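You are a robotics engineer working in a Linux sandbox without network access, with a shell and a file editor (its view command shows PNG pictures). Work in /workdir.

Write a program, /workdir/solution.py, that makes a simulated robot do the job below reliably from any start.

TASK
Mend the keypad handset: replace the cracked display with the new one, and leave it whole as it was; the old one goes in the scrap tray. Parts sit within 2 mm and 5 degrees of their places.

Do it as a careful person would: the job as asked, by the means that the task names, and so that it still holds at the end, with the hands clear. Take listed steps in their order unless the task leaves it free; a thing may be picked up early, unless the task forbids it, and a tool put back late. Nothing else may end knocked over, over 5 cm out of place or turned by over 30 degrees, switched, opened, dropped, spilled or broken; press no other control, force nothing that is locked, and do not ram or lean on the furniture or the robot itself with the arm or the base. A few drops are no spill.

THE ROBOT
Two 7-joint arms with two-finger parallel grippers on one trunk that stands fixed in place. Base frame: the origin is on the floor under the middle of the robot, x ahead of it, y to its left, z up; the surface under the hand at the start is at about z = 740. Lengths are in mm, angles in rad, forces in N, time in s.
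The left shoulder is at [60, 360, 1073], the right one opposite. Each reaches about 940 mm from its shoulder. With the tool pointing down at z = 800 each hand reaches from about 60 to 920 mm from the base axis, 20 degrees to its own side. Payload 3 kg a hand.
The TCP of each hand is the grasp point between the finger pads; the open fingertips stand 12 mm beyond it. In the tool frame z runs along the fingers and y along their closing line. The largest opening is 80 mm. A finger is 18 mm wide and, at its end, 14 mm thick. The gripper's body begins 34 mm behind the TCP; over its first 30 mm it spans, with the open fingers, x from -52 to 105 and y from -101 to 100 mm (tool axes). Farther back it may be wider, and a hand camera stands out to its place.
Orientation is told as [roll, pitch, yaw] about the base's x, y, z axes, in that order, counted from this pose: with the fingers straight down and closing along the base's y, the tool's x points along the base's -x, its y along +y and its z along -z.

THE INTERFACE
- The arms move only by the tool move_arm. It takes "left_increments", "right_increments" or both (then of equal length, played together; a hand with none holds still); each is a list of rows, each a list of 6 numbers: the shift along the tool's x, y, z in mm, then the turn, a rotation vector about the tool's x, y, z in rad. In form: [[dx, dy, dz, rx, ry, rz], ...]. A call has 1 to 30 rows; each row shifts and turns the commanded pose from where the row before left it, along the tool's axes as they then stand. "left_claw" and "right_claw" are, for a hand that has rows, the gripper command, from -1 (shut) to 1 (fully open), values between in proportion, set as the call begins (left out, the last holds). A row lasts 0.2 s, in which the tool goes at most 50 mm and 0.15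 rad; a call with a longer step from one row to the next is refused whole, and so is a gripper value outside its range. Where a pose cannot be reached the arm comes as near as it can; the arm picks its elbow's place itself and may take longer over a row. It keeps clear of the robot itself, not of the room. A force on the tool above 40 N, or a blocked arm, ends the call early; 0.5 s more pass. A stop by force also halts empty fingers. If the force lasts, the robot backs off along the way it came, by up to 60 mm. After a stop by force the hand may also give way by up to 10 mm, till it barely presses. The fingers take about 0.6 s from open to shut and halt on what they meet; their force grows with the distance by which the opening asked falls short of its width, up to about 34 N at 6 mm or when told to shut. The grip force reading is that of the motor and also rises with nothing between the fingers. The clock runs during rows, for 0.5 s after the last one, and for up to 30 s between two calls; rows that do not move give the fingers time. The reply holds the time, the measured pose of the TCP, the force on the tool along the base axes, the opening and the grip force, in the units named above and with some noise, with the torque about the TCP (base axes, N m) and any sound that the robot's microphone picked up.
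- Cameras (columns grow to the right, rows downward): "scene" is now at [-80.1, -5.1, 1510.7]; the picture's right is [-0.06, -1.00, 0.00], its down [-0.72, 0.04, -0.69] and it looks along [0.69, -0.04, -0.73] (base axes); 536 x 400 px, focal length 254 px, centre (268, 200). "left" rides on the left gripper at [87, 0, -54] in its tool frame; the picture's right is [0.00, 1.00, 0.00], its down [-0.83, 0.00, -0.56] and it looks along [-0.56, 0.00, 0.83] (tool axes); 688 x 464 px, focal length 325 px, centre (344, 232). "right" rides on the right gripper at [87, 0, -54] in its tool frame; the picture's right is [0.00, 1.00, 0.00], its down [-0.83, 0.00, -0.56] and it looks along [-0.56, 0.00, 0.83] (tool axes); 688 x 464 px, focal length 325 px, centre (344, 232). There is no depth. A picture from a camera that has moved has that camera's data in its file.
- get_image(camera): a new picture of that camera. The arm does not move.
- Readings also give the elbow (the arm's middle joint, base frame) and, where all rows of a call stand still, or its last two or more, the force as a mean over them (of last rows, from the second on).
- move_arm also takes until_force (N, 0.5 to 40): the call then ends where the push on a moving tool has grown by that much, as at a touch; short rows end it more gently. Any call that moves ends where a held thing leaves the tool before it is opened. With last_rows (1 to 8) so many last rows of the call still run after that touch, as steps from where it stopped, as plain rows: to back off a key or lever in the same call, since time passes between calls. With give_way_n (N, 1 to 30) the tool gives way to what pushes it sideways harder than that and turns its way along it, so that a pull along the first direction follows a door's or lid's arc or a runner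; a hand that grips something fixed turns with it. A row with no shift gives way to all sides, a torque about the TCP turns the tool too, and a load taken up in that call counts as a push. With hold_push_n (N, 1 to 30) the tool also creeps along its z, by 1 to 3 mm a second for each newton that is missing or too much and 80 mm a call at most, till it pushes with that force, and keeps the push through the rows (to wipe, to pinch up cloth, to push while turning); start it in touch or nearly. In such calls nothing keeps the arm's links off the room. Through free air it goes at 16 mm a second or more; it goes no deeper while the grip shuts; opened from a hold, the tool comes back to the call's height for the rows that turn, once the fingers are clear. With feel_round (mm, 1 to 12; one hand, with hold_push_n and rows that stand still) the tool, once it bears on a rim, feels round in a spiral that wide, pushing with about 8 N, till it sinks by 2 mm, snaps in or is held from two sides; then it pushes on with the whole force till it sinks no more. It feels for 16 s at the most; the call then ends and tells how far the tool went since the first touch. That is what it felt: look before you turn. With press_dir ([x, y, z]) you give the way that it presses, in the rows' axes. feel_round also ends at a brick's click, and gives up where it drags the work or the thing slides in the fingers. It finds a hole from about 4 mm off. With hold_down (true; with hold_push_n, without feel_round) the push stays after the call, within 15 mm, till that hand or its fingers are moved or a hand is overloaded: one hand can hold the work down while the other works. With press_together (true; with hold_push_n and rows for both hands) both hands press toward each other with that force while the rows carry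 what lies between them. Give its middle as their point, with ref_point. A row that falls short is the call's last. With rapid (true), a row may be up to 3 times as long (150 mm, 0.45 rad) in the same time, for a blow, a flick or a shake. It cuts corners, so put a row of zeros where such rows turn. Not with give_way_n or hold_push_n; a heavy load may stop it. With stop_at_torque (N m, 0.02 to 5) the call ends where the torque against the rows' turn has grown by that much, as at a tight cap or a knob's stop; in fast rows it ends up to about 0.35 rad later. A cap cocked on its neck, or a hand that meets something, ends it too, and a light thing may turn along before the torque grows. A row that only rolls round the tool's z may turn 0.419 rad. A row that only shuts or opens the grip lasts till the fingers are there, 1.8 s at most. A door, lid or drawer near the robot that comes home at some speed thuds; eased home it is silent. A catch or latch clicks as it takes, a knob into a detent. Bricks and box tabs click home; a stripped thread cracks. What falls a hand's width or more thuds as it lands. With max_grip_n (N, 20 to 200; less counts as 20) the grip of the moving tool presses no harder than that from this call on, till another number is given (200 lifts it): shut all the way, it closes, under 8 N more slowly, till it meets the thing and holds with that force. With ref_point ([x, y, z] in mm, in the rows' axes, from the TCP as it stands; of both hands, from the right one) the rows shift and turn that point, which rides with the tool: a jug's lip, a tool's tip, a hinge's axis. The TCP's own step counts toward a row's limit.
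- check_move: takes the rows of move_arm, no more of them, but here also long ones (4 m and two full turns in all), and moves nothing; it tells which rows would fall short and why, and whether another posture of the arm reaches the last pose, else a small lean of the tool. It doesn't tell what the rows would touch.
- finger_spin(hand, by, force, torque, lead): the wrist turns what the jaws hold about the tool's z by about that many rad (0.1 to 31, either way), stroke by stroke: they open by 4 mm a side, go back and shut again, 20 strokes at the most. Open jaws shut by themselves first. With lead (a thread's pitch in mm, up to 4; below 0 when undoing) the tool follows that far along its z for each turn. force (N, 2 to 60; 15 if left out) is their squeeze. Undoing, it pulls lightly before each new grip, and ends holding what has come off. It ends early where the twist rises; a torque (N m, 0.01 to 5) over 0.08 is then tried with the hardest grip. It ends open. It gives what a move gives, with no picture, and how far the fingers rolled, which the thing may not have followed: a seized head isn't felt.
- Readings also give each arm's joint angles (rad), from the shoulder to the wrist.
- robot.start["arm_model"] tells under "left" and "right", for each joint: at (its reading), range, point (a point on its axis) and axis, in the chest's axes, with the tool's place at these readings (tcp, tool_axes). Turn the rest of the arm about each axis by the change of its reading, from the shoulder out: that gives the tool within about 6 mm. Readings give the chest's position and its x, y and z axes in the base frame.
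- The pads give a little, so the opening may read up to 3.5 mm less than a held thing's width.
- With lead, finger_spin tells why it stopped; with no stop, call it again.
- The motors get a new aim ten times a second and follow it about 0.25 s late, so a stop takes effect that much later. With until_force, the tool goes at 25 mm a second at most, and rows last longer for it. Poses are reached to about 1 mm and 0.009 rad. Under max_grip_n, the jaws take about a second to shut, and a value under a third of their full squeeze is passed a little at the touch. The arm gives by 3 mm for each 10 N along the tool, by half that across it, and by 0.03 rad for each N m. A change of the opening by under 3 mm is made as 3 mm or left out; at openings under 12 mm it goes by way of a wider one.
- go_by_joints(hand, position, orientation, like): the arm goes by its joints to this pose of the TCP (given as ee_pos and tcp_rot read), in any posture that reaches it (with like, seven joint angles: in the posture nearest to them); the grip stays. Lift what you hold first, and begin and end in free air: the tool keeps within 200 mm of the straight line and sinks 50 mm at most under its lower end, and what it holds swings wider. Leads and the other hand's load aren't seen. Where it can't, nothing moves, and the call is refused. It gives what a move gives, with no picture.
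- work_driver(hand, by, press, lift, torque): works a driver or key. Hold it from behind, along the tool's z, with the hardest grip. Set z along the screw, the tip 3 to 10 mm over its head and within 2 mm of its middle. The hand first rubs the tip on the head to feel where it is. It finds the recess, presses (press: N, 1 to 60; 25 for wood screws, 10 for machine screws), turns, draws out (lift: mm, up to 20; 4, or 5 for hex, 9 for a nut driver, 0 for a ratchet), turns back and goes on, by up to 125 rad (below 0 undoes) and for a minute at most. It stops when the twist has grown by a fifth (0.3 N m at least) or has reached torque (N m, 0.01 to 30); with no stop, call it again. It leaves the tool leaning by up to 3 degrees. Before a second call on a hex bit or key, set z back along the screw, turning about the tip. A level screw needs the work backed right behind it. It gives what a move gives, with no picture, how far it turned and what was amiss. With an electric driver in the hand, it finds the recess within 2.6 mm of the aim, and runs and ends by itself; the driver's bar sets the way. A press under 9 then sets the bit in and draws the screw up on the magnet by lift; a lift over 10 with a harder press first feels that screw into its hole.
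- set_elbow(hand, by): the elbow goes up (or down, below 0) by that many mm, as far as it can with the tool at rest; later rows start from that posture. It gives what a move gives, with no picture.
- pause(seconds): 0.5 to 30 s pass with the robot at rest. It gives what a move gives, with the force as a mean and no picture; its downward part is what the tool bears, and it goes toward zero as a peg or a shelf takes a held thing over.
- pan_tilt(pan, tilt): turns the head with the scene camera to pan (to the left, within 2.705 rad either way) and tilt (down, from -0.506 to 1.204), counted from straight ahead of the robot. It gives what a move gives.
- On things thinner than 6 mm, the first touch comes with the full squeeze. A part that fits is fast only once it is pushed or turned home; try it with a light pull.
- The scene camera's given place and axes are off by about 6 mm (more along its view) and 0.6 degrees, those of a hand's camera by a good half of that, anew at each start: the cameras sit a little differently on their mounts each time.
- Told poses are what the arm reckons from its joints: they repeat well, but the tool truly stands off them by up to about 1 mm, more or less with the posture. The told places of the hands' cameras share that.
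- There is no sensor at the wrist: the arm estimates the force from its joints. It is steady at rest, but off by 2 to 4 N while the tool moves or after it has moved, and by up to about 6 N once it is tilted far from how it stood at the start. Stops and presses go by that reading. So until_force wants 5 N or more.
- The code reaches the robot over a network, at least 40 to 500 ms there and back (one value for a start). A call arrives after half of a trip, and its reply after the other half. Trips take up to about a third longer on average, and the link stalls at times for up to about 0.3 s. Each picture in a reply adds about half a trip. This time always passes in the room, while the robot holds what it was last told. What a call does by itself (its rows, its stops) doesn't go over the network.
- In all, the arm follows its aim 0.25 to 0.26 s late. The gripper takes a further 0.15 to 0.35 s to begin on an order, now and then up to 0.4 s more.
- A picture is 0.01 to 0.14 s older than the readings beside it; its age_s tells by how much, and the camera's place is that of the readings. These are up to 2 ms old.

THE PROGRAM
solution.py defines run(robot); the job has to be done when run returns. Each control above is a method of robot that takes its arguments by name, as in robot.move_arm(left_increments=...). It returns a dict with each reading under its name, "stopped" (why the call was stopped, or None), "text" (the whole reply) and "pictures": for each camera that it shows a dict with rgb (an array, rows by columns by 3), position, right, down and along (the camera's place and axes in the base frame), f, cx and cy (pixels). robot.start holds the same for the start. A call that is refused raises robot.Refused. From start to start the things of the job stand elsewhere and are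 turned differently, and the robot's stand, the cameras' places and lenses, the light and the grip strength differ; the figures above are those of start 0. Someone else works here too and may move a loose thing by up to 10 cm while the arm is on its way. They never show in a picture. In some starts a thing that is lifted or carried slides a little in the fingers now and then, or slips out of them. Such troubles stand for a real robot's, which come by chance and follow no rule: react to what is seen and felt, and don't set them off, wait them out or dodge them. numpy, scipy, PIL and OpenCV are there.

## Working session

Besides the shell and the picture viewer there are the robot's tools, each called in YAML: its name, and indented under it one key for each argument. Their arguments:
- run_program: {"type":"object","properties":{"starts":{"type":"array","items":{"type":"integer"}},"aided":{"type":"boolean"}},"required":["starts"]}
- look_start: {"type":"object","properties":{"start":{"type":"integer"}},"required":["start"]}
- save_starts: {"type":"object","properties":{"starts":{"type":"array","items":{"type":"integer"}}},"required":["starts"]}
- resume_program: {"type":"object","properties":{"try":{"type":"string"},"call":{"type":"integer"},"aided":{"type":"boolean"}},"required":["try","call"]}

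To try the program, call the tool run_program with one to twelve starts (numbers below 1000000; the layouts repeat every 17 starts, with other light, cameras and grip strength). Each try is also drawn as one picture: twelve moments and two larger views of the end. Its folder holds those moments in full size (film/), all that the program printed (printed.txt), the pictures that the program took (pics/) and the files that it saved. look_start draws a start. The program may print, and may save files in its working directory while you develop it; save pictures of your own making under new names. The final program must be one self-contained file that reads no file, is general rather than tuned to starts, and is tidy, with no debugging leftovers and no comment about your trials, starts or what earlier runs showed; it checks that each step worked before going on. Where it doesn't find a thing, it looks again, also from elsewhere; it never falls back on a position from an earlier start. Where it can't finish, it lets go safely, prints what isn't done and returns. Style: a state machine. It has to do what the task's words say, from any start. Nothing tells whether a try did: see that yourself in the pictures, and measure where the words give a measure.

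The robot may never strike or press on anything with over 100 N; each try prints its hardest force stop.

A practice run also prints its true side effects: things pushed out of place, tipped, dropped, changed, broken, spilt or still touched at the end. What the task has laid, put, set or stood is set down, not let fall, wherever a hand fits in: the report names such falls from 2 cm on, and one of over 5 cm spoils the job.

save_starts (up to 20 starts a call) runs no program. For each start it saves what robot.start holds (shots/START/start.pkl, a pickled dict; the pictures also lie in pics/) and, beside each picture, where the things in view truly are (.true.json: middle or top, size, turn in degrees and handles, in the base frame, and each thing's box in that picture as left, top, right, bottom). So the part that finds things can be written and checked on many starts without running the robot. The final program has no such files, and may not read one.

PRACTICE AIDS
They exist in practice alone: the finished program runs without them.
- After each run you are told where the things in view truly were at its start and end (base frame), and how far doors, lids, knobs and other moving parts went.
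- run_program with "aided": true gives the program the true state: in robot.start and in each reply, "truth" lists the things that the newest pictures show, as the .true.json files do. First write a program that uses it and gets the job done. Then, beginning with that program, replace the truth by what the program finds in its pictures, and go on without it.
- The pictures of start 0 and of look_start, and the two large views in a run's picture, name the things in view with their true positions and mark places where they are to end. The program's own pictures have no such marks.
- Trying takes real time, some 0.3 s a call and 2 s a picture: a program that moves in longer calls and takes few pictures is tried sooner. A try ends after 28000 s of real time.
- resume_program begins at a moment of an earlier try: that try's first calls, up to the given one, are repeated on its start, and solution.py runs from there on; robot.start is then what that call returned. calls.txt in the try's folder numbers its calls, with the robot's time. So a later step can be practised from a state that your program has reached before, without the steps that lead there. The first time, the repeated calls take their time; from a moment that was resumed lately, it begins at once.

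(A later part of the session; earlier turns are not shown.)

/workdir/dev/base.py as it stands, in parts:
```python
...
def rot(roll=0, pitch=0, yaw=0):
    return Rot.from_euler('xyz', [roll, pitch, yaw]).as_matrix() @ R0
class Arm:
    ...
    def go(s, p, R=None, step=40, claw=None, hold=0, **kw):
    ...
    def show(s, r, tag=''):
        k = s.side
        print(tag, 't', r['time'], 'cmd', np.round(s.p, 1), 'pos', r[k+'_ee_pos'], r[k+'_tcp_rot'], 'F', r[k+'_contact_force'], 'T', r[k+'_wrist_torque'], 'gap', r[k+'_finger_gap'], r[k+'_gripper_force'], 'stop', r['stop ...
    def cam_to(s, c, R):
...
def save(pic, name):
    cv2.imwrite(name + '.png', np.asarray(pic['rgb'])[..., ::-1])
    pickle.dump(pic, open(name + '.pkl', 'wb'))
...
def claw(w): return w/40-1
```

View /workdir/pics/a.png

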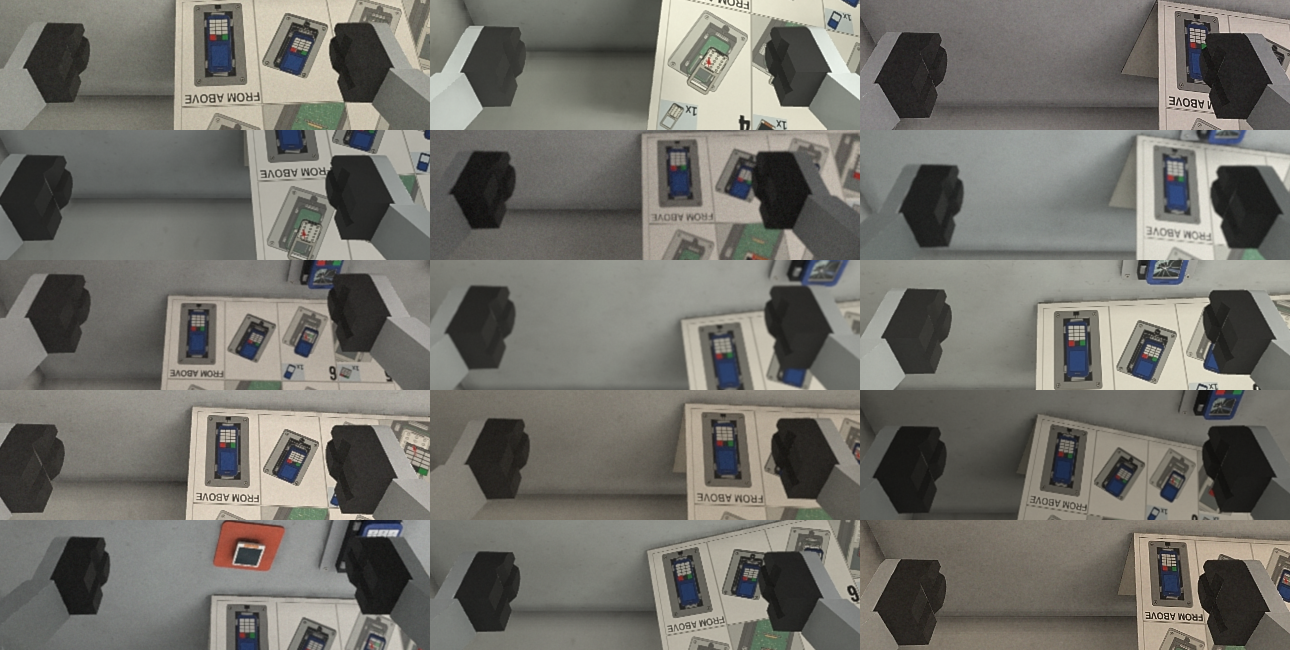

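```bash
cd /workdir; cat > c2.py <<'E'
import pickle,numpy as np,cv2,sys,glob
from scipy.optimize import least_squares
from scipy.spatial.transform import Rotation as Rot
fs=sorted(glob.glob('runs/002_start0/ph*.pkl')+glob.glob('runs/005_start0/?side_r.pkl')+glob.glob('runs/005_start0/?top_r.pkl')+['runs/004_start0/c0_r.pkl','runs/004_start0/c2_r.pkl'])
pics=[pickle.load(open(f,'rb')) for f in fs]
def pose(p,m):
    R=np.array([p['right'],p['down'],p['along']]).T
    R=Rot.from_matrix(R).as_matrix()
    return np.array(p['position'])+R@m[:3], R@Rot.from_rotvec(m[3:6]).as_matrix()
def proj(p,m,X):
    c,R=pose(p,m); q=(X-c)@R
    return q[...,:2]/q[...,2:]*p['f']+[p['cx']-.5,p['cy']-.5]
def back(p,m,uv,z):
    c,R=pose(p,m); d=R@np.array([(uv[0]+.5-p['cx'])/p['f'],(uv[1]+.5-p['cy'])/p['f'],1]); return c+d*(z-c[2])/d[2]
def rect(p,m,z,x0,x1,y0,y1,s):
    xs=x1-(np.arange(int((x1-x0)*s))+.5)/s; ys=y1-(np.arange(int((y1-y0)*s))+.5)/s
    X=np.stack(np.broadcast_arrays(xs[:,None],ys[None,:],z),-1).astype(float)
    uv=proj(p,m,X).astype(np.float32)
    return cv2.remap(np.asarray(p['rgb'])[...,::-1].copy(),uv[...,0],uv[...,1],cv2.INTER_CUBIC)
if __name__=='__main__':
    m=np.zeros(6)
    p=pics[0]
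    S=np.array([back(p,m,(687-u/1.3,463-v/1.3),746) for u,v in [(308,493),(603,493),(362,175),(541,175)]]); print(S)
    S=np.array([[664+a*73,-85+b*42,746] for a in(-1,1) for b in (1,-1)],float)
    for it in range(3):
        obs=[]
        for k,p in enumerate(pics):
            g=cv2.GaussianBlur(np.asarray(p['rgb']).astype(np.float32).mean(2),(0,0),1.0)
            for j in range(4):
                u=proj(p,m,S[j]); r=[14,5,4][it]
                if not(20<u[0]<668 and 20<u[1]<444): continue
                dog=cv2.GaussianBlur(g,(0,0),1.8)-cv2.GaussianBlur(g,(0,0),4.5)
                a,b=int(u[0]),int(u[1]); w=dog[b-r:b+r+1,a-r:a+r+1]; i=np.unravel_index(w.argmin(),w.shape)
                if w.min()>-9 or min(i)==0 or max(i)==2*r: continue
                y,x=b-r+i[0],a-r+i[1]
                x2=x+(dog[y,x-1]-dog[y,x+1])/(2*(dog[y,x-1]+dog[y,x+1]-2*dog[y,x])); y2=y+(dog[y-1,x]-dog[y+1,x])/(2*(dog[y-1,x]+dog[y+1,x]-2*dog[y,x]))
                obs.append((k,j,x2,y2))
        f=lambda v:np.concatenate([proj(pics[k],v[:6],v[6:].reshape(4,3)[j])-[x,y] for k,j,x,y in obs]+[v[:3]/10,v[3:6]/.02])
        r=least_squares(f,np.r_[m,S.ravel()],loss='cauchy'); m=r.x[:6]; S=r.x[6:].reshape(4,3)
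        print(len(obs),np.round(m,4),np.round(S,2),np.median(np.abs(r.fun)))
    for o,e in zip(obs,r.fun[:-6].reshape(-1,2)): print(fs[o[0]][-14:],o[1],np.round(e,2),end=';')
    np.save('m0.npy',m)
E
python3 c2.py
```

```text
[[ 593.51707524  -43.70183703  746.        ]
 [ 593.64139508 -129.97025083  746.        ]
 [ 734.28107702  -43.47741602  746.        ]
 [ 734.31631915 -129.25180791  746.        ]]
45 [ 1.7336e+00  1.4445e+00 -2.1048e+00  9.0000e-04  1.0000e-03  7.0000e-04] [[ 593.1   -42.13  750.15]
 [ 593.21 -127.92  749.77]
 [ 735.35  -41.77  748.88]
 [ 734.88 -127.57  749.12]] 0.3767034206614852
47 [ 0.1291  0.7045 -2.8879 -0.0053  0.0091  0.0084] [[ 593.15  -42.09  749.8 ]
 [ 592.92 -127.83  749.73]
 [ 736.09  -42.45  749.77]
 [ 734.82 -128.58  749.49]] 0.45492527700062685
45 [ 0.451   0.815  -2.964  -0.0055  0.0068  0.004 ] [[ 593.31  -42.2   749.4 ]
 [ 593.16 -128.07  749.83]
 [ 736.28  -42.1   749.51]
 [ 735.01 -128.32  749.77]] 0.34120011215384904
start0/ph0.pkl 0 [-0.6   0.29];start0/ph0.pkl 1 [-0.11 -0.14];start0/ph0.pkl 2 [-0.86  0.03];start0/ph0.pkl 3 [-0.67 -0.33];start0/ph1.pkl 0 [0.04 0.84];start0/ph1.pkl 1 [0.82 0.2 ];start0/ph1.pkl 2 [0.09 0.39];start0/ph1.pkl 3 [0.32 0.11];start0/ph2.pkl 0 [-0.18 -0.33];start0/ph2.pkl 1 [-1.07  0.01];start0/ph2.pkl 3 [-0.94 -0.01];start0/ph3.pkl 1 [-0.32  0.99];start0/ph3.pkl 2 [ 3.85 -2.02];start0/ph3.pkl 3 [-0.83 -0.  ];start0/ph4.pkl 0 [ 0.51 -0.08];start0/ph4.pkl 1 [1.6  0.28];start0/ph4.pkl 2 [0.94 2.6 ];start0/ph4.pkl 3 [1.14 2.83];tart0/c0_r.pkl 0 [ 2.4  -2.07];tart0/c0_r.pkl 1 [-1.02 -2.48];tart0/c0_r.pkl 2 [-0.24 -0.29];tart0/c0_r.pkl 3 [ 0.02 -0.01];tart0/c2_r.pkl 0 [-0.72  0.28];tart0/c2_r.pkl 1 [-0.45 -0.26];tart0/c2_r.pkl 3 [-1.01 -0.28];t0/aside_r.pkl 0 [1.19 0.13];t0/aside_r.pkl 1 [0.48 0.81];t0/aside_r.pkl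 2 [1.81 0.5 ];t0/aside_r.pkl 3 [-0.34  0.7 ];rt0/atop_r.pkl 2 [0.05 1.26];rt0/atop_r.pkl 3 [0.24 0.33];t0/bside_r.pkl 1 [ 0.31 -0.73];t0/bside_r.pkl 2 [ 1.58 -1.72];t0/bside_r.pkl 3 [-0.04 -0.53];rt0/btop_r.pkl 2 [0.89 0.83];rt0/btop_r.pkl 3 [ 0.41 -0.02];t0/cside_r.pkl 1 [-0.27 -0.32];t0/cside_r.pkl 2 [-0.08 -2.27];t0/cside_r.pkl 3 [0.31 0.4 ];rt0/ctop_r.pkl 2 [ 0.01 -0.01];rt0/ctop_r.pkl 3 [-0.67 -0.65];t0/dside_r.pkl 1 [-0.13 -0.36];t0/dside_r.pkl 3 [ 0.65 -0.05];rt0/dtop_r.pkl 2 [-0.46 -0.11];rt0/dtop_r.pkl 3 [-0.18 -0.92];
```

```bash
cd /workdir; cat > c3.py <<'E'
from c2 import *
m=np.load('m0.npy')
def grid(im,x0,x1,y0,y1,s,cx=664,cy=-85):
    for u in range(-100,101,10):
        r=int((x1-cx-u)*s)
        if 0<=r<im.shape[0]:
            cv2.line(im,(0,r),(22,r),(0,255,255),1); cv2.putText(im,str(u),(24,r+4),0,.4,(0,0,255),1)
            for v in range(-50,51,10): 
                c=int((y1-cy-v)*s); cv2.circle(im,(c,r),1,(0,0,255),-1)
    return im
ims=[]
for f,z in [('002_start0/ph1',777),('005_start0/atop_r',778),('005_start0/btop_r',774),('005_start0/ctop_r',773)]:
    p=pickle.load(open(f'runs/{f}.pkl','rb'))
    ims.append(grid(rect(p,m,z,602,726,-113,-57,8),602,726,-113,-57,8))
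cv2.imwrite('pics/a.png',np.hstack(ims))
ims=[]
for f,z in [('005_start0/dtop_r',769),('002_start0/ph1',762),('002_start0/ph1',749)]:
    p=pickle.load(open(f'runs/{f}.pkl','rb'))
    ims.append(grid(rect(p,m,z,574,754,-140,-30,5),574,754,-140,-30,5))
cv2.imwrite('pics/b.png',np.hstack(ims))
E
python3 c3.py
```

```text
(no output)
```

View /workdir/pics/a.png

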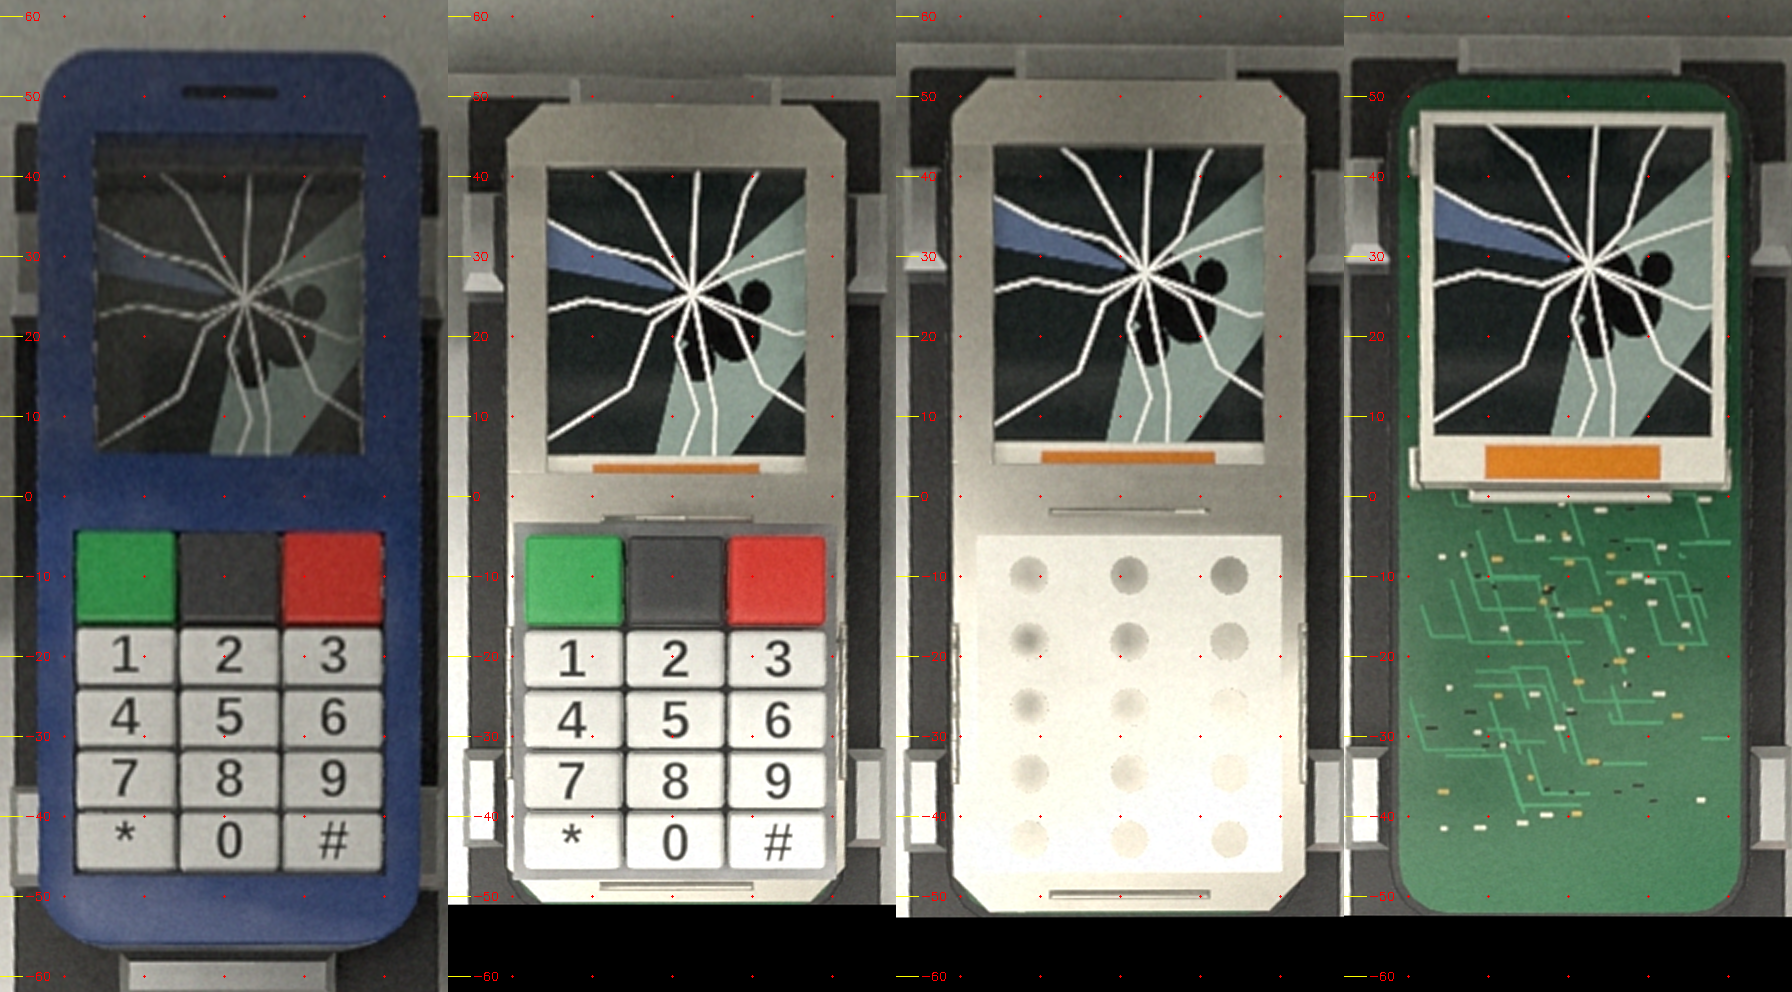

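View /workdir/pics/b.png

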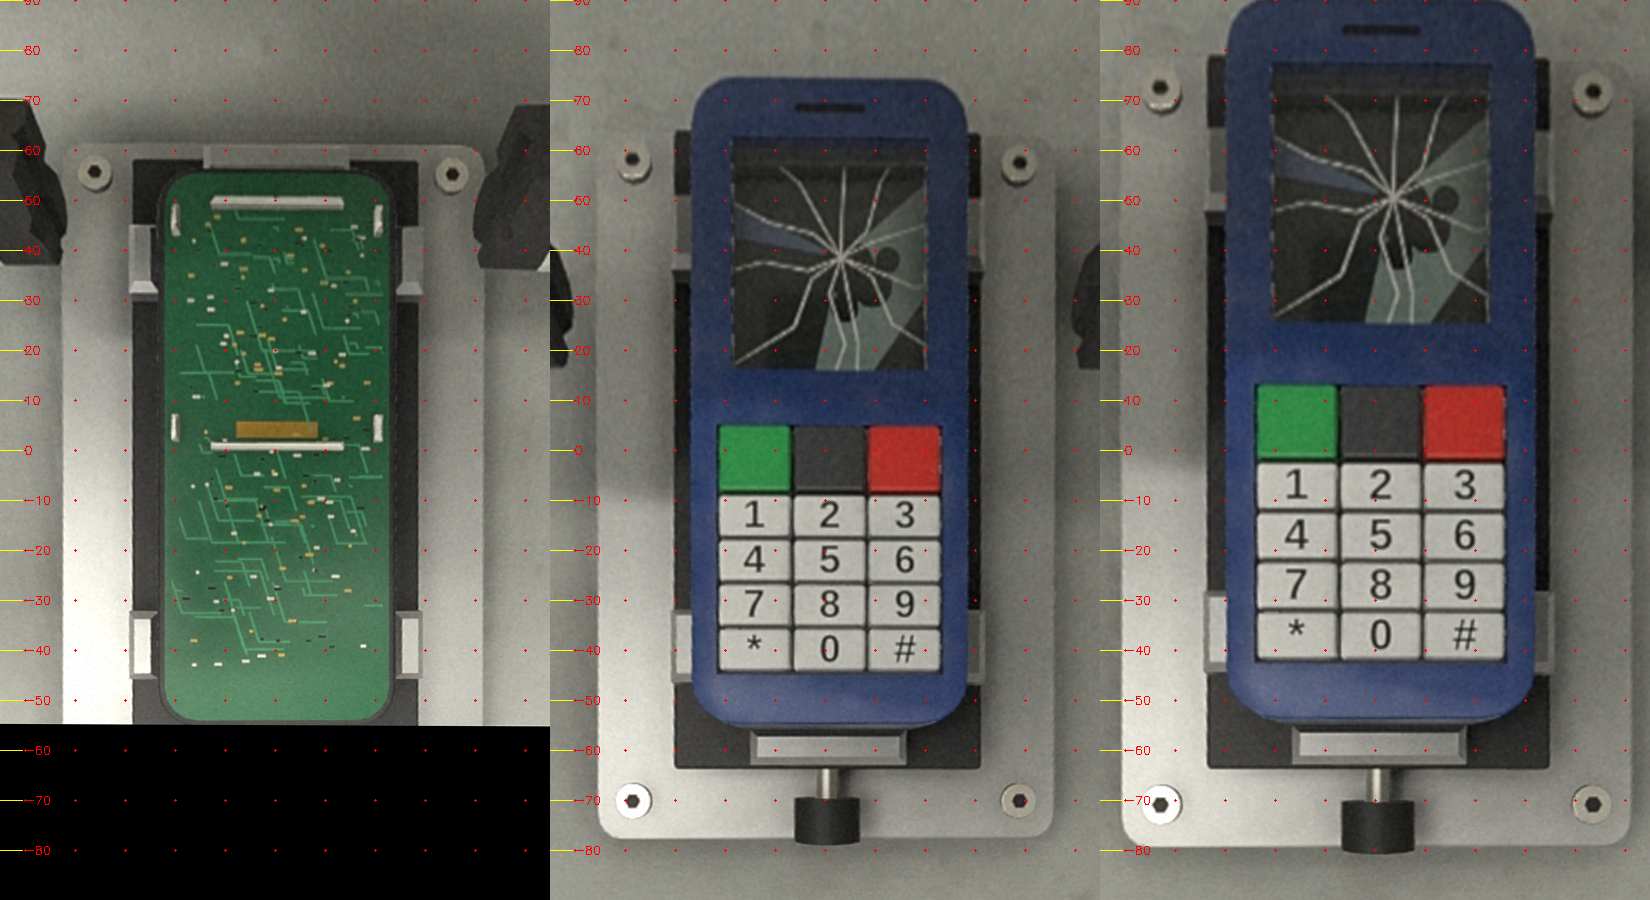

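```bash
cd /workdir; cat > dev/e6.py <<'E'
def run(robot):
    sh={'last':robot.start}
    L,Rr=Arm(robot,'left',sh),Arm(robot,'right',sh)
    known={}
    def upd(r):
        for t in r.get('truth',[]):
            if 'centre' in t:
                s=(t['centre'],t['yaw'],t['tilt'])
                if known.get(t['name'])!=s: print('   *',t['name'],s)
                known[t['name']]=s
    upd(robot.start)
    ph=np.array(known['phone body'][0][:2])
    A,B,sg=(Rr,L,-1) if np.hypot(*(ph-[60,-360]))<np.hypot(*(ph-[60,360])) else (L,Rr,1)
    B.go([400,-sg*420,1050])
    A.show=lambda r,tag='': print('t',r['time'],r[A.side+'_ee_pos'],'Fz',r[A.side+'_contact_force'][2],'gap',r[A.side+'_finger_gap'],r[A.side+'_gripper_force'],(r['stopped'] or '')[:90],[l for l in r['text'].split('\n') if 'heard' in l])
    n=[0]
    def shot():
        r=robot.get_image(camera=A.side); upd(r)
        n[0]+=1; r['side']=A.side; pickle.dump(r,open('v%02d.pkl'%n[0],'wb'))
    def pick(name,xy,z,w,yaw=0):
        print('== pick',name)
        A.go([*xy,815],rot(0,0,yaw),claw=claw(w+14),hold=1); shot()
        A.go([*xy,z+6]); A.go([*xy,z],step=3,hold=2)
        A.go(A.p,claw=-1,hold=5); shot()
        A.go([*xy,z+8],step=2); A.go([*xy,800],hold=1); shot()
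    def put(xy,z,w,press=0):
        print('== put')
        A.go([*xy,800],rot(),hold=1); shot()
        A.go([*xy,z+4],hold=1)
        A.go([*xy,z-6],step=1,until_force=6)
        if press:
            for i in range(press): A.go(A.p-[0,0,2],step=1,hold=2)
            A.go(A.p+[0,0,2*press],hold=1)
        A.go(A.p,claw=claw(w+10),hold=5); shot()
        A.go([*xy,815],hold=1); shot()
    P=[ph+[-130,0],ph+[-130,sg*75],ph+[-130,sg*150]]
    nd=np.array(known['new display'][0][:2])
    P=[ph+[-30,100],ph+[-160,30],ph+[-150,110]]
    pick('cover',ph,783,48); put(P[0],754,48)
    pick('frame',ph,782.5,44); put(P[1],753,44)
    pick('old',ph+[24,0],782,38); put(P[2],753,38)
    pick('old',P[2],753,38); put(ph+[24,0],782,38)
    pick('frame',P[1],753.5,44); put(ph,782.5,44,3)
    pick('cover',P[0],754,48); put(ph,783,48,4)
    upd(robot.get_image(camera='scene'))
E
cat dev/base.py dev/e6.py > solution.py
```

```text
(no output)
```

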